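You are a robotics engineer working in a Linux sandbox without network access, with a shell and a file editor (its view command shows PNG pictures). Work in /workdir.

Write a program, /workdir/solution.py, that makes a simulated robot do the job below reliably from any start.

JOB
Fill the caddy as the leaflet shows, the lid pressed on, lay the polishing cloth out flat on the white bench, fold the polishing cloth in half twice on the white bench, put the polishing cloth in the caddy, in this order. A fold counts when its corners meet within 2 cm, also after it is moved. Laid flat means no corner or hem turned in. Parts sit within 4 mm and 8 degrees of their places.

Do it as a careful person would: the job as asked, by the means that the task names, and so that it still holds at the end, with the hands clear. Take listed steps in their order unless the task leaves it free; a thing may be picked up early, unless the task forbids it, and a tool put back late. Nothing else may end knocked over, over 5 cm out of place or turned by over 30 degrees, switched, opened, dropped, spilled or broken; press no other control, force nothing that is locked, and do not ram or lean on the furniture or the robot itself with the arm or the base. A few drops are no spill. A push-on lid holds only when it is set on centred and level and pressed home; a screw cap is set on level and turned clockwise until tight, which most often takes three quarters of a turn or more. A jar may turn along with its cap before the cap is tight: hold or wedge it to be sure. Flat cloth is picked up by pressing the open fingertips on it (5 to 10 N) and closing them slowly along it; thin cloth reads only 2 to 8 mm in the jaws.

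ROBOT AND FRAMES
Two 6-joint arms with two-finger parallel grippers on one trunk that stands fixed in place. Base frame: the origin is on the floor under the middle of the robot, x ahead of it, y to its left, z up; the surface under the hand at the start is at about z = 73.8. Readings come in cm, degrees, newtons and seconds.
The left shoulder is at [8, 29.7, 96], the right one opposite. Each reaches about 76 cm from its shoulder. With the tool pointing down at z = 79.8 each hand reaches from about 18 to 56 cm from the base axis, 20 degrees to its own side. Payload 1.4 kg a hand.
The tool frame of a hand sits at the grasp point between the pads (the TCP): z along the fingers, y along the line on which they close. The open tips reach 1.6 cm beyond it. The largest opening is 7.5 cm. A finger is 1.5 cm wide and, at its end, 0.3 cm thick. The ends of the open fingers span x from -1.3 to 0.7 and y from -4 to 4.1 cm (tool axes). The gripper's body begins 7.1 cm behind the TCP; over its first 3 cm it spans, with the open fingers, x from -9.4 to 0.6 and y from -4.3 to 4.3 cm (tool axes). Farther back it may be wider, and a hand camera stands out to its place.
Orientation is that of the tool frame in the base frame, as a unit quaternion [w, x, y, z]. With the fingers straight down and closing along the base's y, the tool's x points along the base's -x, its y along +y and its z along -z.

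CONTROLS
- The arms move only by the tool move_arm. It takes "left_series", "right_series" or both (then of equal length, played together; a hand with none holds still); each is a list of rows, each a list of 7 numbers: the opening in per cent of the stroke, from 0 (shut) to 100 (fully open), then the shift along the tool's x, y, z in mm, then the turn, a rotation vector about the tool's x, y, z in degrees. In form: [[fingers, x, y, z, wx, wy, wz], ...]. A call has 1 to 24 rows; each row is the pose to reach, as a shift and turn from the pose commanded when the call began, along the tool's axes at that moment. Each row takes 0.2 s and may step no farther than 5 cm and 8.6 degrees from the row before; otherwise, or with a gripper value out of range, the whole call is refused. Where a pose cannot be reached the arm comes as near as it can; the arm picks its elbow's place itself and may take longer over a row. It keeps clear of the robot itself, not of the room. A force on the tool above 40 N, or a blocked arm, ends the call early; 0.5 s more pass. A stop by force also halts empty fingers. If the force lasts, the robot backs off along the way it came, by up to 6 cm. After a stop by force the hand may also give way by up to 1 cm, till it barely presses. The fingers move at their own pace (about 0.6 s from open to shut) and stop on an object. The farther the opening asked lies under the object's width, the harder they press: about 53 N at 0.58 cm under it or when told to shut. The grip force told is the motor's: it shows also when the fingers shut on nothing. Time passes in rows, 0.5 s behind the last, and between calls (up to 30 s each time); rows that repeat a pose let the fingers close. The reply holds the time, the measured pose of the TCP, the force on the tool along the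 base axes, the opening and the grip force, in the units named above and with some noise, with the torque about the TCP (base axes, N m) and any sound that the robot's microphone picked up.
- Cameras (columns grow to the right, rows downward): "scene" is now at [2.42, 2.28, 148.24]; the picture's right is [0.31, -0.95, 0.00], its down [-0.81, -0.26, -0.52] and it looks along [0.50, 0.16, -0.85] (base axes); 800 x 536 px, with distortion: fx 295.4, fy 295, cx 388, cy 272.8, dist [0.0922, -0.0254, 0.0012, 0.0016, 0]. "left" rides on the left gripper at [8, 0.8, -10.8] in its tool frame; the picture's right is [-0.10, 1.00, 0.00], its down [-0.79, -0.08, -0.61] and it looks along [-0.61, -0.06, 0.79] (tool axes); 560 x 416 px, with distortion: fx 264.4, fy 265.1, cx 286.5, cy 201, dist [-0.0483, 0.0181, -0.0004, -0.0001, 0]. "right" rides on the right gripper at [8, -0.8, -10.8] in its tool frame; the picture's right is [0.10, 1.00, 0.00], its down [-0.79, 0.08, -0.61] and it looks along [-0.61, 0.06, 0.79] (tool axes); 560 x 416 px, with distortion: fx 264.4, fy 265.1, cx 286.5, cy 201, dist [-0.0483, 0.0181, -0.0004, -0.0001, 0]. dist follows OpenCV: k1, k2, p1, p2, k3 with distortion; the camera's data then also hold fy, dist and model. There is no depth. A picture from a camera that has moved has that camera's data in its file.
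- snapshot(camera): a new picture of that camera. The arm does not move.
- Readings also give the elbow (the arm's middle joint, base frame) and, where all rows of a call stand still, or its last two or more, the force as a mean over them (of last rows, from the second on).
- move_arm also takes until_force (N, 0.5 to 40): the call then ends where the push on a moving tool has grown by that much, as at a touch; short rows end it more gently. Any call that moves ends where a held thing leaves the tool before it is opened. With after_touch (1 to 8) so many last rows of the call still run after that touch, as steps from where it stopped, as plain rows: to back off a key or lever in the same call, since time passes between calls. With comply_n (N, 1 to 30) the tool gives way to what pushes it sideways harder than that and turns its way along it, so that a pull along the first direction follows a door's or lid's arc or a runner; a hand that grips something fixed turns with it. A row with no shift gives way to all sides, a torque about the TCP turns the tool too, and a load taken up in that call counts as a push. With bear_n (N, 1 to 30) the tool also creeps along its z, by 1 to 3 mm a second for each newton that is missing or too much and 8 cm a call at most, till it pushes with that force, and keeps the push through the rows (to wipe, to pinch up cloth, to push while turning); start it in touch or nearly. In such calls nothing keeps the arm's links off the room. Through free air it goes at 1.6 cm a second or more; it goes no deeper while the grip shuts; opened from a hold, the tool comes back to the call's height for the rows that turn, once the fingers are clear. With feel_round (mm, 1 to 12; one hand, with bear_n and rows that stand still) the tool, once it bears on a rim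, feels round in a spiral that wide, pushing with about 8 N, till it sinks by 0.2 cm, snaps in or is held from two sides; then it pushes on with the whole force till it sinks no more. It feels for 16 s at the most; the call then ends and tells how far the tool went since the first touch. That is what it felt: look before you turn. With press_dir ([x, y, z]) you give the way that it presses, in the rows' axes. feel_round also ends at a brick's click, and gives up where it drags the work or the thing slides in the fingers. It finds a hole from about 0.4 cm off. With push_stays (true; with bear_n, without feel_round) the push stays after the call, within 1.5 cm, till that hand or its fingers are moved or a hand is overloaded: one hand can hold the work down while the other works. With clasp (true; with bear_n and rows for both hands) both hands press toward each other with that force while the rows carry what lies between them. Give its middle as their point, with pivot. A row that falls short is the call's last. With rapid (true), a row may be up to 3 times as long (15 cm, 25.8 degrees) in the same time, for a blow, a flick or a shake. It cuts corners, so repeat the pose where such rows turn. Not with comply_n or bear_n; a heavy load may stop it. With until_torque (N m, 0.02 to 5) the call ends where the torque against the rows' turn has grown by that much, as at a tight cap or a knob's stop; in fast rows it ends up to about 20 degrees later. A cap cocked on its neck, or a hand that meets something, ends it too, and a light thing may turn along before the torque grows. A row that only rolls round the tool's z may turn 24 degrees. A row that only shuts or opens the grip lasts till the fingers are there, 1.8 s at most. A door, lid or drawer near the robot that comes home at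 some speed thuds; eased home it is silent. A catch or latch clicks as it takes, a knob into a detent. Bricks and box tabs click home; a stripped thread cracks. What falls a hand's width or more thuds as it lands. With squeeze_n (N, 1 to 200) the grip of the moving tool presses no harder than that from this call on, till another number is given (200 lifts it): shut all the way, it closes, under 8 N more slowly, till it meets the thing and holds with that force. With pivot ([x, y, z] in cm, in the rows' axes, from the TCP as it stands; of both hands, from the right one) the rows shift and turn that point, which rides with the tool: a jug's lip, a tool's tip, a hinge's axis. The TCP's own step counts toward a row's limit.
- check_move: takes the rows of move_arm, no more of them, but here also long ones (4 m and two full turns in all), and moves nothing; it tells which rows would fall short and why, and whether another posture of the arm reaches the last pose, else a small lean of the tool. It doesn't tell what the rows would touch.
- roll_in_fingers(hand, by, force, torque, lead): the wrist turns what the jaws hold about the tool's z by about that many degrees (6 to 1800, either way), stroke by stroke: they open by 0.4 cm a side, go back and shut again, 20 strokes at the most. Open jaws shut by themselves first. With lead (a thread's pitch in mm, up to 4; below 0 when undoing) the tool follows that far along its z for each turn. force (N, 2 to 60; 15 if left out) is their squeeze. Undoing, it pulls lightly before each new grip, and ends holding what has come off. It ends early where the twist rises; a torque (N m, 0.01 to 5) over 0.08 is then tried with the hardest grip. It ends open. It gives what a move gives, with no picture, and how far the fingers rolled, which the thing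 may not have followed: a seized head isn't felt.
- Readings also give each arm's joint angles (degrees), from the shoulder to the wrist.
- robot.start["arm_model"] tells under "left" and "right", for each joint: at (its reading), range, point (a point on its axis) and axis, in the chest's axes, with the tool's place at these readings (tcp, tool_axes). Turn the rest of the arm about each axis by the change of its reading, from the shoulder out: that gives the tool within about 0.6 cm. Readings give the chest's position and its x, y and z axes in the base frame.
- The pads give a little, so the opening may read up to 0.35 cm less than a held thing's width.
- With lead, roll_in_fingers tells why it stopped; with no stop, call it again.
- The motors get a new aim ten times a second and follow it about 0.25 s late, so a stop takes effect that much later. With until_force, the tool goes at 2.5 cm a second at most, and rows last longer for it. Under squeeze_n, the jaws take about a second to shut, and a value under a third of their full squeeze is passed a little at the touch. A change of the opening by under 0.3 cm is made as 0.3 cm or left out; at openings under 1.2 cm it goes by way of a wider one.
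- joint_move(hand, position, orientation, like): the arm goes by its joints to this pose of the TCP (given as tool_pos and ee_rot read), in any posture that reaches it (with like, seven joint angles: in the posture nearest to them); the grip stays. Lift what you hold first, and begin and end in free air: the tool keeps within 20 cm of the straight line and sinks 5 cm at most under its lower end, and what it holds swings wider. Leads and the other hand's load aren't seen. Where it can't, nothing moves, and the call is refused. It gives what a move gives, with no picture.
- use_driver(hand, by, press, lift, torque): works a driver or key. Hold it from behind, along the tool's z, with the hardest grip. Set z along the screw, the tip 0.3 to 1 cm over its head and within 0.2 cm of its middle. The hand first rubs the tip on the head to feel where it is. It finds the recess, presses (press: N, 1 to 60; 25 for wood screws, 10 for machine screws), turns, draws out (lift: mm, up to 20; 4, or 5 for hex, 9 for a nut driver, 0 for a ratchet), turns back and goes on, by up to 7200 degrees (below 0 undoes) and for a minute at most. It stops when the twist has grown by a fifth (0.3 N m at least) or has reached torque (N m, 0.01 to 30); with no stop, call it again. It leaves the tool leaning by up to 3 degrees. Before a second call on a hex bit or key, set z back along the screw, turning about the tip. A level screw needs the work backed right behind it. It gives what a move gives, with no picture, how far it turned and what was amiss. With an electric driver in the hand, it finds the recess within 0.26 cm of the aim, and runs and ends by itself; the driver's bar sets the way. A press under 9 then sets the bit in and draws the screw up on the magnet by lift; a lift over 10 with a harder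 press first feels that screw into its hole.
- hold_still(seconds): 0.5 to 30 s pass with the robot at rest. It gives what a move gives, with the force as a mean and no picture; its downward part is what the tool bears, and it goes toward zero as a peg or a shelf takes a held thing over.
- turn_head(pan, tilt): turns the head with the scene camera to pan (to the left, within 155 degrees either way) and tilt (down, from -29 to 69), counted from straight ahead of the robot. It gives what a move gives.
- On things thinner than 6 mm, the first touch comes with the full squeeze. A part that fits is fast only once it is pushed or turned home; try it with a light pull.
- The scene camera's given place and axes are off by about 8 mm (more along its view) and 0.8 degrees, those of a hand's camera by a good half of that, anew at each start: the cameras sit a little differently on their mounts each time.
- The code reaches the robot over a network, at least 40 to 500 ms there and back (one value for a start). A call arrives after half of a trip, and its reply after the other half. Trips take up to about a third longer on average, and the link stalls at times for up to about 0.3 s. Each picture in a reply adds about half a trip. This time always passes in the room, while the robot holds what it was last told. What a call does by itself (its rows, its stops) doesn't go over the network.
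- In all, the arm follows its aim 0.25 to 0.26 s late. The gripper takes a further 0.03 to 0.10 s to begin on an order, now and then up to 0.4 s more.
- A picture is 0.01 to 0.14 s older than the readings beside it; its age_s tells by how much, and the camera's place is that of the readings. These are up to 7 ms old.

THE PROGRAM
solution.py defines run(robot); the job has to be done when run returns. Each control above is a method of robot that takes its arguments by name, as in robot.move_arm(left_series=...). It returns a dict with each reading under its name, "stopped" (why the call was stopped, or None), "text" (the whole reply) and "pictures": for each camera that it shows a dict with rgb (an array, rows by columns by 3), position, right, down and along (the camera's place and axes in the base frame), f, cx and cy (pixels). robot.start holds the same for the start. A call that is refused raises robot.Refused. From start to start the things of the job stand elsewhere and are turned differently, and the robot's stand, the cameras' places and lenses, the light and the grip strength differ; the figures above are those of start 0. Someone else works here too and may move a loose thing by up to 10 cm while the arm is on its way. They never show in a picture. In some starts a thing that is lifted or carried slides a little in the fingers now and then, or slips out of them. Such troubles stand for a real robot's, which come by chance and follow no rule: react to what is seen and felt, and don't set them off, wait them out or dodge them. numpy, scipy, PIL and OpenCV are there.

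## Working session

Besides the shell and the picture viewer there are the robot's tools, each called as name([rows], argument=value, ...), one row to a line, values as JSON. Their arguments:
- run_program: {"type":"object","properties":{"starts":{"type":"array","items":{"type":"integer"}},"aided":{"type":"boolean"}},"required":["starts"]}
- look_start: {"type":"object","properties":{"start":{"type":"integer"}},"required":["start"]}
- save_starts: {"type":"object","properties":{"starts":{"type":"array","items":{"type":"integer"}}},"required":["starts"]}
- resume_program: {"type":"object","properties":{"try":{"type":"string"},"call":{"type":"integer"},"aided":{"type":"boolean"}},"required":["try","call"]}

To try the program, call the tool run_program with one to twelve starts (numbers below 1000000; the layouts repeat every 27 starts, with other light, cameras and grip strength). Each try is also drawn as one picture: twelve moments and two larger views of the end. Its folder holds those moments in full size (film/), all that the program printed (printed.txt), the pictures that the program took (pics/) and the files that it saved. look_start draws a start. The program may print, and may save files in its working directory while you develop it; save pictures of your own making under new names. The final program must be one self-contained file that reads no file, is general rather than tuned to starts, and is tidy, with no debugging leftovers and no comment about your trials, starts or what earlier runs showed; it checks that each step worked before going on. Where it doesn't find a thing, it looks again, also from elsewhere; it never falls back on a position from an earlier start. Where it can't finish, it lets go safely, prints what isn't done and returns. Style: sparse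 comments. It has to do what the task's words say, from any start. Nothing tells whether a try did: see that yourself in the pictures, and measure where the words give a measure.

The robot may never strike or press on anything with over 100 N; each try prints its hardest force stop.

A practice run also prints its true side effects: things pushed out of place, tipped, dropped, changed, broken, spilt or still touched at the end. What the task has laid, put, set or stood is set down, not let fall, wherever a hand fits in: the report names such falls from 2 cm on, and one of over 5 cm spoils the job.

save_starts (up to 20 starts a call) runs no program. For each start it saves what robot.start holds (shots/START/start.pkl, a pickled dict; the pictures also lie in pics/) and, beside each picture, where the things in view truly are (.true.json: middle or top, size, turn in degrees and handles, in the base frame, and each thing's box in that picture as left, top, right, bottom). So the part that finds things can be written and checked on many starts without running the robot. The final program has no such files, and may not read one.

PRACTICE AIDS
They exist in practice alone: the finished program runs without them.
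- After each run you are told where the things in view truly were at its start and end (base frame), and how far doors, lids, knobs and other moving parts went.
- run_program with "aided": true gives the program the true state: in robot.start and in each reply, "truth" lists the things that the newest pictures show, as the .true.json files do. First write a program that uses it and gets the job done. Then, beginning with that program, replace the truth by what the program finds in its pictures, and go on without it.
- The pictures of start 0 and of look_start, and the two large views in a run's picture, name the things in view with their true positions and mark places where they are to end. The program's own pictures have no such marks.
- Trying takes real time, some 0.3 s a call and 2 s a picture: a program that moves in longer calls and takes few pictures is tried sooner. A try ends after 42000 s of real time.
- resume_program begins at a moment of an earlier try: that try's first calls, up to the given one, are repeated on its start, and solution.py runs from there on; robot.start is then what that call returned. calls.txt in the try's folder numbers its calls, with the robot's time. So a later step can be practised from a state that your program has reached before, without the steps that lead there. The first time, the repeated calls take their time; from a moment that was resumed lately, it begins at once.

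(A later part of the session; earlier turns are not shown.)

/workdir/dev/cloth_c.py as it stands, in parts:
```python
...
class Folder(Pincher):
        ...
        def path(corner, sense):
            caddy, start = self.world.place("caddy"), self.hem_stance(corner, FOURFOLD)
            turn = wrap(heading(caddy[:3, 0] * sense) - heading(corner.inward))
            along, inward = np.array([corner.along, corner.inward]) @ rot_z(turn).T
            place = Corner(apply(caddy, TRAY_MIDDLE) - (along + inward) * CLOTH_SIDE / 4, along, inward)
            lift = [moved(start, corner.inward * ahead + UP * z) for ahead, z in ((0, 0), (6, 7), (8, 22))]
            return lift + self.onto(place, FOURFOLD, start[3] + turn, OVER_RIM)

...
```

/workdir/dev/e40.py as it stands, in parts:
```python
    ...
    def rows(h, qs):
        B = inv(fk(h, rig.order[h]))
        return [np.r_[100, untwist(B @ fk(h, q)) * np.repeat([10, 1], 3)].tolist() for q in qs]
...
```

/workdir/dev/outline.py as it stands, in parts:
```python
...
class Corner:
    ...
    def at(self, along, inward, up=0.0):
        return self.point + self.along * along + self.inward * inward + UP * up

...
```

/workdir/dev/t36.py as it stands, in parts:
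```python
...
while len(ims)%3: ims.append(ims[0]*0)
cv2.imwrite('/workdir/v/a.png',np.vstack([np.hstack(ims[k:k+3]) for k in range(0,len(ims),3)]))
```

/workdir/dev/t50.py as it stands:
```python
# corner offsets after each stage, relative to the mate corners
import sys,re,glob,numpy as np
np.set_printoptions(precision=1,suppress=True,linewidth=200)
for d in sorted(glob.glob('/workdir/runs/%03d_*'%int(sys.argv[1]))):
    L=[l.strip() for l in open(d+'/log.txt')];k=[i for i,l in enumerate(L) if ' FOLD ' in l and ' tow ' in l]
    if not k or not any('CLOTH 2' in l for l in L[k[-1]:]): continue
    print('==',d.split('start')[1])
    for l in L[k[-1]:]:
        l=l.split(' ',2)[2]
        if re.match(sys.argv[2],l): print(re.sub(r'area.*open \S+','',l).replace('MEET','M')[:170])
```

```bash
cd /workdir/dev; cat > mt.py <<'E'
# montage: per start, images from the last first fold on.  mt.py run kinds count scale starts...
import sys,glob,os,cv2,numpy as np
run,kinds,count,H=int(sys.argv[1]),sys.argv[2],int(sys.argv[3]),int(sys.argv[4]);rows=[]
for s in sys.argv[5:]:
    s,*at=s.split(':');d='/workdir/runs/%03d_start%s/'%(run,s)
    n=int(at[0]) if at else int([l for l in open(d+'log.txt') if ' FOLD ' in l and ' tow ' in l][-1].split()[0])
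    F=sorted([(int(os.path.basename(f)[1:].split('_')[0].split('.')[0]),f) for f in glob.glob(d+'[%s][0-9]*.jpg'%kinds)]);row=[]
    for k,f in [x for x in F if x[0]>=n][:count]:
        im=cv2.imread(f)
        if 'top' in f: im=im[:,50:380]
        if os.path.basename(f)[0]=='k': im=im[40:280,40:280]
        im=cv2.resize(im,None,fx=H/im.shape[0],fy=H/im.shape[0]);cv2.putText(im,'%s %d'%(s,k),(3,13),0,.45,(255,0,255),1);row.append(im)
    rows.append(np.hstack(row))
W=max(r.shape[1] for r in rows);cv2.imwrite('/workdir/v/a.png',np.vstack([np.pad(r,((0,0),(0,W-r.shape[1]),(0,0))) for r in rows]))
E
python mt.py 116 ck 10 190 135 139 142 143 145 147; python t50.py 116 'corner|sweep|T . under|!' | awk '/^==/{n=0} n++<13' | grep -A12 "== 139\|== 142\|== 145" | cut -c1-110
```

```text
== 139
T l under 6.98 tip [2.7 4.6 2.1] b 32 l 0 1[0.5 0.7 0.1]
sweep left 15 0.23
T r under 7.06 tip [3.1 5.0 2.9] b -32 l 0 2[0.1 -0.2 0.1]
sweep right 15 0.23
T l under 7.02 tip [9.9 4.6 2.7] b -42 l 0 0[14.2 1.0 0.6] 1[12.9 1.4 2.5]
sweep left 15 0.27
T r under 6.98 tip [4.2 4.4 3.2] b 45 l 0 0[0.3 0.5 3.1] 1[-0.5 2.2 2.3] 2[-0.9 1.9 2.5] 3[-0.6 2.0 2.1]
sweep right 15 1.44
== 140
T l under 6.98 tip [3.1 4.6 2.1] b 32 l 0 2[-0.2 1.4 1.1]
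sweep left 15 0.18
T r under 7.02 tip [3.0 4.6 2.2] b -32 l 0 3[0.5 0.6 0.9]
--
== 142
T l under 7.02 tip [3.4 5.0 2.5] b 32 l 0 0[0.1 1.4 0.7]
sweep left 15 0.20
T r under 6.98 tip [3.2 4.8 2.8] b -32 l 0 3[-0.4 -0.3 1.4]
sweep right 15 0.00
T r under 7.00 tip [2.8 4.9 2.6] b -32 l 0 3[0.7 0.5 0.9]
sweep right 20 0.23
T l under 7.00 tip [9.7 4.6 2.7] b -42 l 0 0[15.6 1.6 1.3] 1[16.5 2.8 0.6]
sweep left 15 0.29
T r under 7.03 tip [4.3 4.3 3.2] b 45 l 0 0[-0.1 1.4 3.0] 1[1.5 0.4 3.2] 2[-0.7 2.3 0.4] 3[0.6 2.0 1.3]
sweep right 15 0.43
== 143
T l under 7.02 tip [2.8 4.5 2.3] b 32 l 0 1[1.0 2.1 0.3]
--
== 145
T l under 6.96 tip [3.1 4.5 2.3] b 32 l 0 2[-0.0 1.2 0.6]
sweep left 15 0.19
T r under 7.03 tip [2.9 4.7 2.4] b -32 l 0 3[-1.6 1.7 1.9]
sweep right 15 0.24
T l under 6.98 tip [10.0 4.8 3.3] b -42 l 0 1[15.2 0.9 0.9] 2[15.5 1.9 2.3]
sweep left 15 0.29
T r under 6.91 tip [4.0 4.6 3.1] b 45 l 0 0[-0.3 1.7 2.9] 1[0.5 0.9 3.2] 2[0.4 1.7 2.8] 3[2.8 1.8 1.5]
sweep right 15 0.55
== 147
T l under 6.95 tip [2.8 4.5 2.3] b 32 l 0 0[-0.3 1.9 0.6]
sweep left 15 0.18
T r under 7.04 tip [3.0 4.9 2.3] b -32 l 0 3[-0.6 -0.1 0.5]
```

View /workdir/v/a.png

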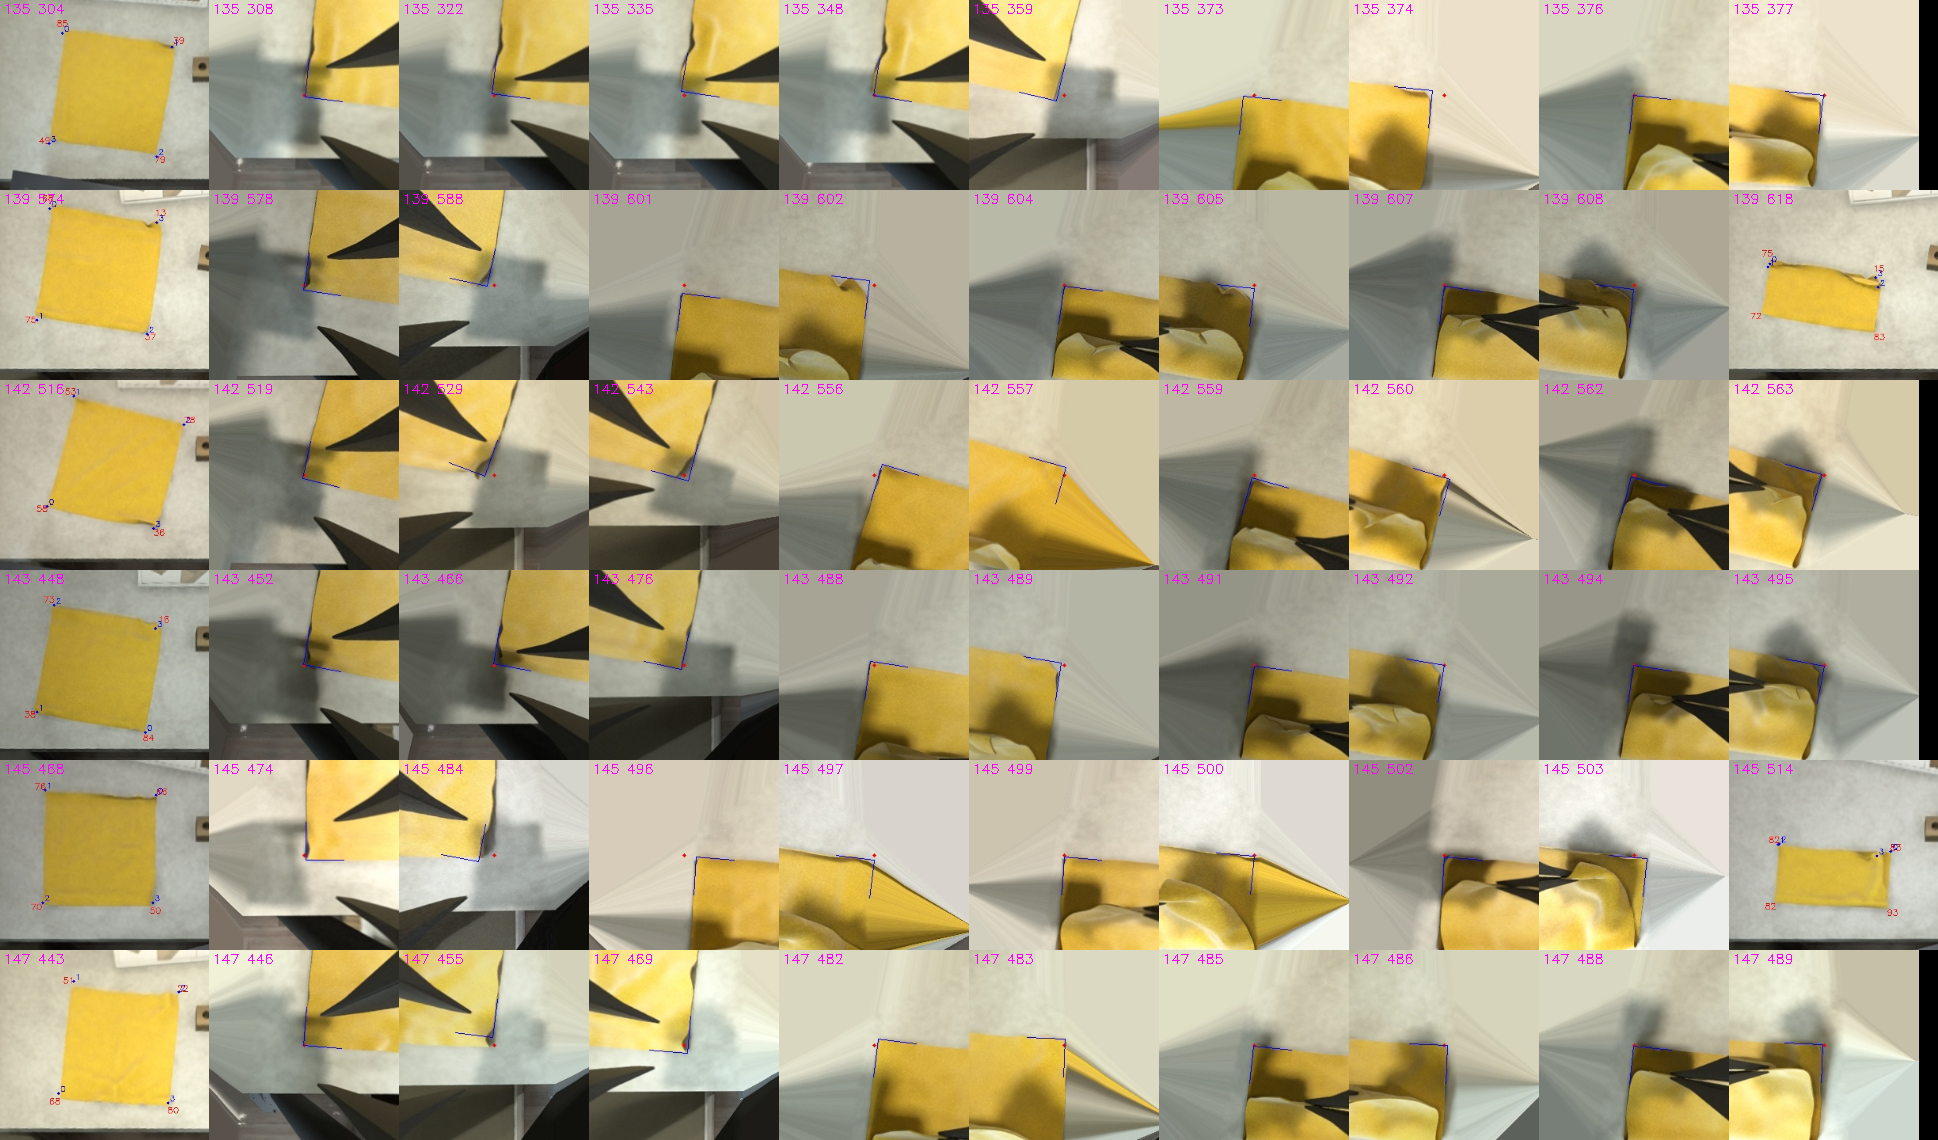

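```bash
cd /workdir/dev && wc -l *.py | tail -80 | awk '{printf "%s:%s ", $2,$1}' && cat cloth.py
```

```text
k0.py:20 kin.py:163 lib.py:35 mkstate.py:19 mt.py:14 opt.py:4 outline.py:201 p1.py:13 p2.py:183 p3.py:6 parts.py:491 pz.py:14 r0.py:5 rig.py:261 rp.py:4 sh.py:16 shapes.py:256 state.py:12 t1.py:48 t10.py:33 t11.py:23 t12.py:20 t13.py:22 t14.py:14 t15.py:19 t16.py:18 t17.py:37 t18.py:30 t19.py:14 t2.py:28 t20.py:23 t21.py:23 t22.py:22 t23.py:16 t24.py:17 t25.py:20 t3.py:21 t30.py:23 t31.py:28 t32.py:16 t33.py:14 t34.py:14 t35.py:14 t36.py:14 t37.py:22 t38.py:17 t39.py:16 t4.py:27 t40.py:7 t41.py:32 t42.py:27 t43.py:16 t44.py:33 t45.py:11 t46.py:31 t47.py:17 t48.py:22 t49.py:16 t5.py:16 t50.py:10 t6.py:28 t7.py:11 t8.py:25 t9.py:17 tr.py:7 truth.py:7 util.py:15 view.py:64 world.py:182 x0.py:145 x1.py:20 x2.py:17 x3.py:22 x4.py:21 x5.py:23 x6.py:18 x7.py:16 zm.py:7 zo.py:9 total:9559 

# ---------------------------------------------------------------- laying out and folding

HANG = {1: 46.0, 2: 37.0}
Pinch = namedtuple("Pinch", "aside short low bank bite force half lift thick")
TIP = Pinch(aside=1.0, short=1.5, low=1.4, bank=0, bite=2.9, force=5, half=1.1, lift=0.6, thick=9)
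HEM = Pinch(aside=3.3, short=1.0, low=1.9, bank=BANK, bite=3.0, force=6.5, half=1.4, lift=0.5, thick=0.55)
SINGLE = Sweep(start=11.8, end=2.8, aside=2.8, bite=1.7, bank=32, short=1.9, low=2.1, thickness=0.1)
DOUBLE = Sweep(start=11.5, end=3.2, aside=3.2, bite=2.0, bank=42, short=2.5, low=2.3, thickness=0.245, width=FOLDED)
STACK = Sweep(start=11.5, end=2.5, aside=0.0, bite=2.5, bank=45, short=4.7, low=3.0, thickness=0.395, width=FOLDED, pointed=True)
ARC = ((16, 8), (10.5, 7.7), (5.5, 5), (1.8, 1.7), (0, 0))
SWING = ((90, 1.1), (75, 1.1), (60, 1.1), (45, 1.1), (30, 1.1), (15, 0.6), (0, 0))
RAISE = ((-0.5, 0, 45), (1, 6, 25), (5, 15, 0), (5, 26, 0))
TRAIL = ((18, 26, 0), (18.7, 16, 0), (11.5, 12, 10), (4, 5.5, 30), (0, 0, 45))


def first_fold(grip, corner, mate, tow):
    """Up and back, which tows the far hem into reach, and then over onto that hem."""
    lift = [grip.holding(corner, *step) for step in ((0, 1, grip.bank), (-0.3, 6, 30), (10.4 - tow, 14, 15))]
    return lift + [grip.holding(mate, back, rise, 3) for back, rise in ARC]


def second_fold(grip, corner, mate):
    """The loose corners go low round the middle of the loose hems, so that the first crease is never bent on edge."""
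    far = grip.aside > FOLDED / 2
    pivot, way_round = mate.at(FOLDED * far, FOLDED), mate.spin * (-1 if far else 1)
    lifted = grip.holding(corner, 0.3, 0.6, grip.bank)
    swing = [grip.holding(mate.swung(way_round * angle, pivot), 0.3 * rise, rise, 40) for angle, rise in SWING]
    return [lifted, moved((lifted + swing[0]) / 2, UP * 2.5)] + swing


def stowing(grip, corner, place):
    """The folded cloth is hung up by its four corners and trailed into the tray."""
    return [grip.holding(corner, *step) for step in RAISE] + [grip.holding(place, *step) for step in TRAIL]


def inward_turn(corners):
    """On which side of two held corners the cloth lay, seen from behind the hands: ahead (0) or behind (180)."""
    return 0 if left_of(corners["left"].along) @ corners["left"].inward > 0 else 180


class Folder(Pincher):
    def __init__(self, robot):
        super().__init__(robot)
        self.released, self.sides, self.stale = [], [], 0

    # Seeing

    def overview(self):
        view = self.look()
        for name in ("caddy", "stand"):
            if name not in self.world.on or self.observe(view, name, 0.6) < 0.35:
                self.track(view, name)
        return view

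    def see_cloth(self):
        """The cloth's outline on the bench, from the head."""
        zone = self.bench @ pose(p=[-12, 0, 0.1])
        self.park(watch=plane_grid(zone @ pose(p=[0, 16, 0]), (22, 30), 4).reshape(-1, 3))
        pan, tilt = self.state["head pan, tilt"]
        for turn in (0, 15, -15):
            if turn:
                self.read(self.robot.turn_head(pan=pan + turn, tilt=tilt))
            view = self.overview()
            bare = ~view.hull(apply(inv(view.T) @ self.world.place("caddy"), SHAPES["caddy"].corners), 2)
            outline = Outline(view, zone, (27, 49), bare)
            if outline.area > 30:
                self.heap = heap_points(view, self.bench, bare)
                dbg("cloth", self, outline, self.sides)
                return outline
        raise Trouble("the cloth wasn't found")

    def close_look(self, hand, point):
        view = self.look(hand)
        for name in ("caddy", "stand"):
            if name in self.world.on and self.in_sight(view, name) > 0.7:
                self.observe(view, name, 0.65)
        outline = Outline(view, pose(self.bench[:3, :3], self.grounded(point) + UP * 0.15), (20, 20), ~self.cover(view, "bench"))
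        dbg("close", self, view, outline)
        return outline

    def grounded(self, point):
        return np.r_[point[:2], self.world.level]

    def crowding(self, points):
        """How badly cloth at these points would lie."""
        inside = apply(inv(self.bench), points)[:, 0].min() + BENCH_HALF[0]
        return (max(0, 4.5 - self.distance(points + UP, ["cloth"]).min()) / 1.5) ** 2 + max(0, 2.5 - inside) ** 2

    def find_site(self):
        """Where to lay the cloth so that it can be folded, even if it comes to lie a little off; x is the way from the robot."""
        def rough(T):
            total = self.crowding(apply(T, square)) + (heading(T[:3, 0]) / 70) ** 2
            for hand in HANDS:
                corners = apply(T, np.array([[-1, SIDE[hand], 0], [1, SIDE[hand], 0]]) * 13.5)
                far = norm((corners - arm_root(hand)) * LEVEL)
                wall = BENCH_HALF[1] - apply(inv(self.bench), corners)[:, 1]
                total += (np.maximum([(far - 50) / 9, (far - 66) / 1.5, (28 - far) / 4, (16 - wall) / 5], 0) ** 2).sum()
            return total

        def misses(T):
            near = zip(HANDS, square_hems(T, CLOTH_SIDE)[3])
            return sum(next(self.grips_on(SINGLE._replace(hand=hand), corner), [12])[0] for hand, corner in near)

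        square = plane_grid(pose(), [CLOTH_SIDE / 2] * 2, CLOTH_SIDE / 10).reshape(-1, 3)
        spots = plane_grid(pose(p=[-11, 19, 0]), (8, 12), 2).reshape(-1, 3)
        sites = [self.bench @ pose(rot_z(turn), spot) for spot in spots for turn in range(-30, 111, 10)]
        best = (np.inf,)
        for cost, site in sorted(zip(map(rough, sites), sites), key=by_score)[:200]:
            for share, shift, turn in ((1, 0, 0), (0.2, -2, -6), (0.2, -2, 6), (0.2, 3, 0)):
                cost += share * misses(site @ pose(rot_z(turn), [shift, -turn / 3, 0])) if cost < best[0] else 0
            cost += min(self.plan_first(square_hems(site, CLOTH_SIDE))[0] / 2, 25) if cost + 1 < best[0] else 1
            best = min(best, (cost, site), key=by_score)
        dbg("site", self, *best)
        return best[1]

    # Laying out

    def take(self, stances, find, inward, grip):
        """Pinches the cloth where a close look shows it to be. Gives the stances used."""
        hands, used, deeper = list(stances), {}, 0.0
        for hand in hands:
            self.hover(hand, stances[hand], grip.bite + MARGIN)
        for _ in range(3):
            for hand in hands:
                used[hand] = find(hand, self.close_look(hand, stances[hand][:3]))
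                if used[hand] is None:
                    raise Slip("the cloth wasn't where it had been seen")
            self.pinch({hand: moved(used[hand], inward * deeper) for hand in hands}, inward, grip)
            if not all(map(self.has_cloth, hands)):
                grip = grip._replace(force=grip.force + 2, half=0.7 * grip.half, lift=0.5 * grip.lift)
                deeper += 0.6
            hands = [hand for hand in hands if not self.has_cloth(hand) or self.gap(hand) > grip.thick]
            for hand in hands:
                self.carry({hand: [moved(used[hand], UP * 0.8)]}, 1.0)
                self.jaws(hand, grip.bite + MARGIN)
                self.carry({hand: [drawn_back(used[hand])]})
            for hand in HANDS:
                self.sync(hand)
            if not hands:
                return used
        raise Slip("the cloth wasn't gripped")

    def take_tip(self, hand, stance, tip):
        def find(_, outline):
            point = outline.tip(tip.point, tip.inward)
            if point is not None:
                return moved(stance, (point - tip.point) * LEVEL)
            return stance if outline.share(stance[:3] + BALL)[1] > 0.3 else None

        stance = banked(stance, 4 * left_of(toward(stance[3])) @ tip.inward)
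        self.take({hand: stance}, find, tip.inward, TIP)

    def take_hem(self, ways, corners):
        def find(hand, outline):
            found = outline.corner(corners[hand])
            dbg("corner", self, outline, corners[hand], found)
            return found and gone_along(ways[hand][0], corners[hand], found)

        self.take({hand: way[0] for hand, way in ways.items()}, find, corners["left"].inward, HEM)

    def tip_stances(self, tips):
        """For pinching tips of the cloth. Two hands close across the line between them."""
        between, stances = np.mean([tip.point for tip in tips.values()], 0), {}
        for hand, tip in tips.items():
            along = unit(between - tip.point) if len(tips) == 2 else tip.inward
            bite = tip.inward * 0.8 + along * 0.9 if tip.square > 0.3 and len(tips) == 2 else tip.inward * 1.7
            stances[hand] = stance_at(self.grounded(tip.point + bite), heading(along))
        return stances

    def lift_ways(self, starts, middle):
        """Ways from these stances up to over the site, and down again there."""
        between = np.mean([start[:3] for start in starts.values()], 0)
        turn = wrap(heading(self.site[:3, 1]) - heading(starts["left"][:3] - between)) if len(starts) == 2 else 0.0
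        stages = ((between, 0, 0), (0.5 * (between + middle), 20, 0.3),
                  (self.site[:3, 3], HANG[len(starts)], 1), (self.site[:3, 3], 1, 1))
        return {hand: [stance_at(self.grounded(at) + UP * height + rot_z(share * turn) @ (start[:3] - between), start[3] + share * turn)
                       for at, height, share in stages] for hand, start in starts.items()}

    def hem_ways(self, outline, corners):
        """For lifting the cloth by a hem, clear of any corner that is turned in."""
        starts = {}
        for hand, corner in corners.items():
            point = corner.at(max(HEM.aside, 1.4 * outline.lack(corner) + 2.2), (HEM.bite - MARGIN) / 2)
            starts[hand] = stance_at(self.grounded(point), heading(corner.along), bank=4 * corner.spin)
        return self.choose(self.lift_ways(starts, outline.points.mean(0)), 24, flip=0.5)

    def best_hold(self, outline, luck):
        """What to lift the cloth by: best of all a straight, smooth hem, else tips."""
        tips = [tip for tip in outline.vertices() if apply(inv(self.bench), tip.point + tip.inward * 1.9)[0] > 0.5 - BENCH_HALF[0]]
        worth, middle = {}, outline.points.mean(0)
        for tip in tips:
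            before = [square for point, square in self.released if norm((point - tip.point) * LEVEL) < 7]
            tip.square = max([tip.square] + [0.6 * square for square in before])
            worth[tip] = min(tip.square, 0.6) - (0.3 + 0.4 * self.stale) * bool(before) + luck()
        holds = [(worth[tip] - 0.6, {hand: tip}) for tip in tips for hand in HANDS]
        for a, b in itertools.permutations(tips, 2):
            span, bulge = norm(a.point - b.point) / CLOTH_SIDE, outline.bulge(a, b)
            hem = min(span, 1) * (0.5 + min(max(a.square, b.square), 0.6)) / (1 + (bulge / 1.5) ** 2)
            if span > 0.4:
                holds.append((worth[a] + worth[b] + (hem if span < 1.07 else -1.0), {"left": a, "right": b}))
        hems = outline.hems() if outline.area > 0.7 * CLOTH_SIDE ** 2 else []
        for a, b in hems:
            lacks = outline.lack(a), outline.lack(b)
            if 0.92 < norm(a.point - b.point) / CLOTH_SIDE < 1.07 and outline.stray(a, b) < 1.0 and max(lacks) < 3.6:
                value = 4.2 - outline.ruffle(a, b) / min(outline.ruffle(*ends) for ends in hems) - 0.12 * sum(lacks) + luck()
                holds += [(value, dict(zip(HANDS, ends))) for ends in ((a, b), (b, a))]
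        best = (-np.inf, None, None)
        for value, hold in sorted(holds, key=lambda entry: -entry[0]):
            if value > best[0]:
                if isinstance(hold.get("left"), Corner):
                    cost, ways = self.hem_ways(outline, hold)
                else:
                    cost, ways = self.choose(self.lift_ways(self.tip_stances(hold), middle), 80, flip=0.5)
                dbg("hold", self, value, cost, hold)
                if value - 0.25 * cost > best[0]:
                    best = (value - 0.25 * cost, hold, ways)
        if best[1] is None:
            raise Trouble("no hand reaches the cloth")
        return best[1:]

    def span(self):
        return norm(self.stance["left"][:3] - self.stance["right"][:3])

    def stretch(self):
        """Moves the hands apart till the cloth holds them back."""
        def spans():
            return self.span(), norm(self.tips("left") - self.tips("right"))

        def widen(by):
            self.carry({hand: [moved(self.stance[hand], self.site[:3, 1] * SIDE[hand] * by / 2)] for hand in HANDS})

        asked, got = spans()
        while asked - got < 1.7 and got < 41 and all(map(self.has_cloth, HANDS)):
            widen(1.6)
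            asked, got = spans()
        dbg("stretch", self, asked, got)
        widen(got + 0.7 - asked)

    def plan_trail(self, turns, runs, half, grip, ending):
        """The best way to lower the hanging cloth while drawing it along, so that it trails out flat.

        Gives the ways, which go on as the ending says, and the corner that will lie behind each hand."""
        hands = [hand for hand in HANDS if self.has_cloth(hand)]
        across, trials = self.site[:3, 1], []
        drop = HANG[len(hands)] - 10
        for turn, aside, run, drag in itertools.product(turns, (0, 3, -3, 6, -6), runs, (12, 8, 4)):
            way = rot_z(turn) @ self.site[:3, 0]
            middle = self.site[:3, 3] + way * run + across * aside
            strip = plane_grid(pose(rot_z(heading(way)), middle), half, 1)
            cost = self.crowding(strip.reshape(-1, 3)) + max(0, 2 - self.distance(strip[0] - way * drag + UP, ["cloth"]).min())
            cost += (aside / 4) ** 2 + (3 * run / np.ptp(runs)) ** 2 - 2 * abs(way @ across) - drag / 2
            trials.append((cost, way, middle - way * half[0], drag))
        best = (np.inf,)
        for cost, way, hem, drag in sorted(trials, key=by_score):
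            if cost + 3 < best[0]:
                ways, corners = {}, {}
                for hand in hands:
                    out = across * SIDE[hand] * (len(hands) - 1)
                    corners[hand] = Corner(hem + out * half[1], -out, way)
                    azimuth, tilt = self.stance[hand][3:5]
< truncated lines 264-332 >
...lay", self, cost, ways)
        if not ways:
            return None
        (hand, (start,)), = ways.items()
        start[5] = -3 * np.sign(left_of(toward(start[3])) @ corner.diagonal)
        self.make_way(ways)
        self.hover(hand, start, 0.5)
        for stroked in (False, True):
            outline = self.close_look(hand, corner.point)
            found = outline.corner(corner)
            dbg("corner", self, outline, corner, found); dbg("lack", self, found and float(outline.lack(found)))
            if not found:
                return None
            if stroked or outline.lack(found) < 0.9:
                return outline.lack(found) < 1.35
            start[:3] = self.grounded(found.point + found.diagonal * np.clip(2 * outline.lack(found) + 1.5, 4.5, STROKE))
            self.skim(hand, start, np.sign(start[5]) * left_of(toward(start[3])))
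            self.jaws(hand, 0.5)

    def corners_open(self, outline):
        seen = [(self.smooth(corner), outline.lack(corner) < 1.2) for corner, _ in outline.hems()]
        return all(afar if close is None else close for close, afar in seen)

    # Planning the folds

    def grips_on(self, grip, corner, onward=lambda grip: []):
        """The tilts at which a hand can sweep a hem and go on, as (cost, grip, the arm's balls on the way)."""
        for cost, tilt in ((0, 0), (0.3, 12), (1.8, 24)) if grip.width else ((0, 12), (1.5, 24), (1.5, 0)):
            grip = grip._replace(tilt=tilt)
            course = grip.course(corner)
            strain, balls = self.strain(grip.hand, course + onward(grip), len(course))
            if balls:
                yield cost + strain, grip, balls

    def plan_pin(self, hand, point, corner, balls):
        """How a hand holds the cloth down while the other sweeps a hem. Gives (cost, stance)."""
        cost, ways = self.choose({hand: [stance_at(point + UP * 0.2, heading(-corner.inward), 24)]}, 80, flip=2, passing=balls[:6])
        return cost, ways and ways[hand][0]

    def plan_first(self, hems):
        """Gives (cost, each hand's grip with its corner and that one's mate, how far to tow)."""
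        def options(hand, corner, mate, less):
            grip = SINGLE._replace(hand=hand, start=SINGLE.start - less)
            return [(cost, (grip, corner, mate), balls)
                    for cost, grip, balls in self.grips_on(grip, corner, lambda grip: first_fold(grip, corner, mate, tow))]

        best = (np.inf,)
        for pairs, tow in itertools.product(facing(hems), (16, 12, 8, 3)):
            holds = [(hand, corner, mate.shifted(mate.inward * (tow - 1))) for hand, (corner, mate) in zip(HANDS, pairs)]
            strip = np.array([holds[0][2].at(0, FOLDED), holds[1][2].at(0, FOLDED), holds[1][2].point, holds[0][2].point])
            cost = self.crowding(np.linspace(strip, np.roll(strip, 1, 0), 8).reshape(-1, 3))
            holds.sort(key=lambda hold: hold[1].along @ unit(hold[1].point - arm_root(hold[0])))
            both = itertools.product(options(*holds[0], 0), options(*holds[1], 3)) if cost + 1 < best[0] else []
            strain, *plan = min(((a[0] + b[0] + self.clash(min(map(apart, a[2][5:6] * 5 + a[2][5:], b[2]))), a[1], b[1]) for a, b in both),
                                key=by_score, default=(np.inf,))
            if cost + strain + 0.5 < best[0]:
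                cost += strain + min(self.plan_second(hems_of(strip), pairs[0][0].inward)[0], 30)
                best = min(best, (cost, plan, tow), key=by_score)
        return best

    def plan_second(self, hems, side):
        """Gives (cost, grip, corner, its mate, the other hand's stance)."""
        best = (np.inf,)
        for (corner, mate), hand in itertools.product(sum(facing(hems), []), HANDS):
            if abs(corner.along @ side) < 0.7:
                continue
            grip = DOUBLE._replace(hand=hand, aside=FOLDED - 4.5 if corner.along @ side > 0 else DOUBLE.aside)
            for cost, grip, balls in self.grips_on(grip, corner, lambda grip: second_fold(grip, corner, mate)):
                if cost + 0.3 < best[0]:
                    extra, pin = self.plan_pin(OTHER[hand], corner.at(FOLDED / 2, 17), corner, balls)
                    best = min(best, (cost + extra, grip, corner, mate, pin), key=by_score)
        return best

    def tray_corners(self, spin):
        caddy = self.world.place("caddy")
        middle = pose(caddy[:3, :3], self.grounded(apply(caddy, TRAY_MIDDLE)))
        return [corner for corner in sum(square_hems(middle, FOLDED), ()) if corner.spin == spin]

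    def plan_stow(self, loose):
        """Gives (cost, grip, corner, which of the tray's corners it goes to, the other hand's stance)."""
        best = (np.inf,)
        for corner, hand in itertools.product((loose, loose.turned()), HANDS):
            for cost, grip, balls in self.grips_on(STACK._replace(hand=hand), corner):
                if cost + 0.3 < best[0]:
                    extra, pin = self.plan_pin(OTHER[hand], corner.at(FOLDED / 2, 12), corner, balls)
                    for index, place in enumerate(self.tray_corners(corner.spin) if cost + extra < best[0] else []):
                        strain = self.strain(hand, stowing(grip, corner, place), 0)[0]
                        best = min(best, (cost + extra + strain, grip, corner, index, pin), key=by_score)
        return best

    def plan_shove(self, loose):
        """How to push and turn the folded cloth so that it can be stowed. Gives (cost, hand, way, turn)."""
        start, trials = self.grounded(loose.at(FOLDED / 2, FOLDED / 2)), []
        root = min(map(arm_root, HANDS), key=lambda root: norm(root - self.world.place("caddy")[:3, 3]))
        rim = np.array([toward(angle) for angle in range(0, 360, 20)]) * 0.65 * FOLDED
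        for spot, hand, extra in itertools.product(plane_grid(pose(p=start), (12, 12), 4).reshape(-1, 3), HANDS, (0, 25, -25, 50, -50)):
            turn = wrap(heading(spot - root) + extra - heading(loose.diagonal))
            ahead = heading((start + spot) / 2 - arm_root(hand))
            for tilt in (0, 15, 30):
                way = np.linspace(stance_at(start, ahead - turn / 2, tilt), stance_at(spot, ahead + turn / 2, tilt), 5)
                if not any(self.reach(hand, stance)[1] for stance in way[[0, -1]]):
                    cost = self.crowding(spot + rim) + norm(spot - start) / 15 + abs(turn) / 90 + (abs(extra) + tilt) / 50
                    trials.append((cost + max(0, norm((spot - root) * LEVEL) - 54) / 3, hand, way, turn))
                    break
        best = (np.inf,)
        for count, (cost, hand, way, turn) in enumerate(sorted(trials, key=by_score)[:80]):
            if cost + count / 5 < best[0] and self.strain(hand, way, 1)[0] < 3:
                stows = [self.plan_stow(loose.swung(turn + error, start).shifted(way[-1, :3] - start))[0] for error in (-8, 8)]
                best = min(best, (cost + min(stows) + min(np.ptp(np.minimum(stows, 99)), 6) / 2, hand, way, turn), key=by_score)
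        return best

    # Folding and stowing

    def find_corner(self, grip, corner):
        outline = self.close_look(grip.hand, corner.point)
        found = outline.corner(corner, grip.width)
        dbg("corner", self, outline, corner, found)
        return found

    def take_layers(self, grip, corner):
        """Sweeps a hem till all its layers are in the jaws. Gives the corner as it was seen."""
        hand = grip.hand
        for bank in (15, 20, 12, 25):
            found = self.find_corner(grip, corner)
            if not found or norm(found.point - corner.point) > 4:
                raise Slip("the cloth wasn't where it had been seen")
            corner = found
            self.sweep(grip, corner, bank)
            if self.has_cloth(hand) and self.gap(hand) > grip.thickness:
                return corner
            self.carry({hand: [moved(self.stance[hand], UP)]})
            self.let_go([hand], -corner.inward)
            self.sync(hand)
            self.carry({hand: [drawn_back(grip.watching(corner))]})
        raise Blocked("the cloth's hem wasn't gripped")

    def take_pinned(self, grip, corner, pin):
        other = OTHER[grip.hand]
        self.hover(grip.hand, grip.watching(corner), WIDE)
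        self.hover(other, pin, WIDE)
        self.touch(other, pin, 4)
        try:
            return self.take_layers(grip, corner)
        finally:
            self.carry({other: [moved(pin, UP * 6 + corner.inward * 3)]})

    def lead(self, ways, step=1.2):
        self.carry({hand: [self.eased(hand, stance) for stance in way] for hand, way in ways.items()}, step, free=True)
        if not all(map(self.has_cloth, ways)):
            raise Slip("the cloth has slipped")

    def close_fold(self, hands, mate):
        self.lead({hand: [self.stance[hand]] for hand in hands})
        dbg("tell", self, "down", hands[0], mate)
        self.let_go(hands, -mate.inward, 6.5 - max(0, self.stance[hands[0]][5] * mate.spin) / 20)
        dbg("tell", self, "off", hands[0], mate)
        self.sides.append(-mate.inward)

    def fold_once(self, outline):
        cost, *plan = self.plan_first(outline.hems())
        dbg("fold", self, cost, plan)
        if np.isinf(cost):
            raise Blocked("the cloth lies badly for folding")
        holds, tow = plan
        for grip, corner, _ in holds:
            self.hover(grip.hand, grip.watching(corner), WIDE)
        holds = [(grip, self.take_layers(grip, corner), mate) for grip, corner, mate in holds]
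        span = self.span()
        for stage in (slice(1), slice(1, 5), slice(5, 6), slice(6, 7), slice(7, 8)):
            if stage.stop > 5:
                holds = [(grip, corner, self.find_corner(grip, mate) or mate) for grip, corner, mate in holds]
            ways = {hold[0].hand: np.array(first_fold(*hold, tow)[stage]) for hold in holds}
            between = ways["left"][:, :3] - ways["right"][:, :3]
            for hand, way in ways.items():
                way[:, :3] += SIDE[hand] * (unit(between) * span - between) / 2
            self.lead(ways)
            for hand in HANDS:
                self.sync(hand)
        self.close_fold(list(ways), holds[0][2])

    def fold_again(self, outline):
        cost, *plan = self.plan_second(outline.hems(), self.sides[0])
        dbg("fold", self, cost, plan)
        if np.isinf(cost):
            raise Blocked("the cloth lies badly for folding")
        grip, corner, mate, pin = plan
        self.make_way({grip.hand: [grip.watching(mate)]})
        self.hover(grip.hand, grip.watching(mate), WIDE)
        mate = self.find_corner(grip, mate)
        if not mate:
            raise Slip("the cloth wasn't where it had been seen")
        way = second_fold(grip, self.take_pinned(grip, corner, pin), mate)
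        self.lead({grip.hand: way[:1]})
        self.sync(grip.hand)
        dbg("tell", self, "lift", grip.hand, corner)
        self.make_way({grip.hand: way})
        self.lead({grip.hand: way[1:]}, 1.0)
        self.close_fold([grip.hand], mate)

    def shove(self, hand, way, turn):
        self.make_way({hand: way})
        self.hover(hand, way[0], STROKE)
        self.touch(hand, way[0], 4)
        self.bear({hand: [(stance, STROKE) for stance in np.linspace(way[0], way[-1], 36)]}, 4)
        self.stance[hand] = way[-1]
        self.carry({hand: [drawn_back(way[-1])]})
        self.sides[:] = [rot_z(turn) @ side for side in self.sides]

    def stow(self, outline):
        """Lays the folded cloth in the tray, or turns it for that. Gives whether it is in."""
        loose = max(outline.hem(self.sides[0]), key=lambda corner: corner.point @ self.sides[1])
        self.sides[:] = -loose.inward, -loose.along
        cost, *plan = self.plan_stow(loose)
        dbg("fold", self, cost, plan)
        if cost > 5:
            better, *shove = self.plan_shove(loose)
            dbg("lay", self, better, shove and {shove[0]: shove[1]})
            if better + 1 < cost:
                self.shove(*shove)
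                return False
        if np.isinf(cost):
            raise Blocked("the folded cloth can't be brought to the caddy")
        grip, corner, index, pin = plan
        corner = self.take_pinned(grip, corner, pin)
        for stage in (slice(1), slice(1, len(RAISE))):
            way = stowing(grip, corner, self.tray_corners(corner.spin)[index])
            self.lead({grip.hand: way[stage]})
            self.sync(grip.hand)
            dbg("tell", self, "lift", grip.hand, corner)
            self.make_way({grip.hand: way})
        self.overview()
        place = self.tray_corners(corner.spin)[index]
        ways = {grip.hand: stowing(grip, corner, place)[len(RAISE):]}
        self.settle(ways)
        self.lead(ways, 1.0)
        dbg("tell", self, "down", grip.hand, place)
        self.let_go([grip.hand], -place.diagonal)
        dbg("tell", self, "off", grip.hand, place)
        return True

    def put_down(self):
        """After a mishap: lowers what the hands hold of the cloth onto the bench."""
        hands = [hand for hand in HANDS if self.has_cloth(hand)]
        if hands:
            self.carry({hand: [np.r_[self.grounded(self.stance[hand]) + UP * 1.5, self.stance[hand][3:]]] for hand in hands})
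            self.let_go(hands, np.zeros(3))

    def lay_flat(self, outline, anew):
        """Lifts and lays the cloth till it lies flat with no corner or hem turned in. Gives its outline."""
        self.site = self.find_site()
        area, dice = 0.0, np.random.default_rng(0)
        for lays in range(20):
            square = outline.flaw([]) < 1 + 0.03 * lays and (lays or not anew)
            if square:
                flat = self.corners_open(outline)
                outline = self.see_cloth()
                if flat:
                    return outline
            self.stale, area = (self.stale + 1) * (abs(outline.area - area) < 40), outline.area
            try:
                self.spread(outline, lambda: dice.normal(0, 0.03 + 0.06 * self.stale), square)
            except Slip as slip:
                dbg("slip", self, slip)
                self.put_down()
            outline = self.see_cloth()
        raise Trouble("the cloth doesn't lie flat")

    def pack_cloth(self):
        """Takes the cloth on, step by step, from whatever state it is seen in."""
        sides, astray = self.sides, False
        for _ in range(20):
            outline = self.see_cloth()
            while sides and (astray or outline.flaw(sides) > 1):
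                sides.pop()
            try:
                if not sides:
                    self.fold_once(self.lay_flat(outline, astray))
                elif len(sides) == 1:
                    self.fold_again(outline)
                elif self.stow(outline):
                    return
                astray = False
            except Slip as slip:
                dbg("slip", self, slip)
                astray = isinstance(slip, Blocked)
                self.put_down()
        raise Trouble("the cloth isn't folded")
```

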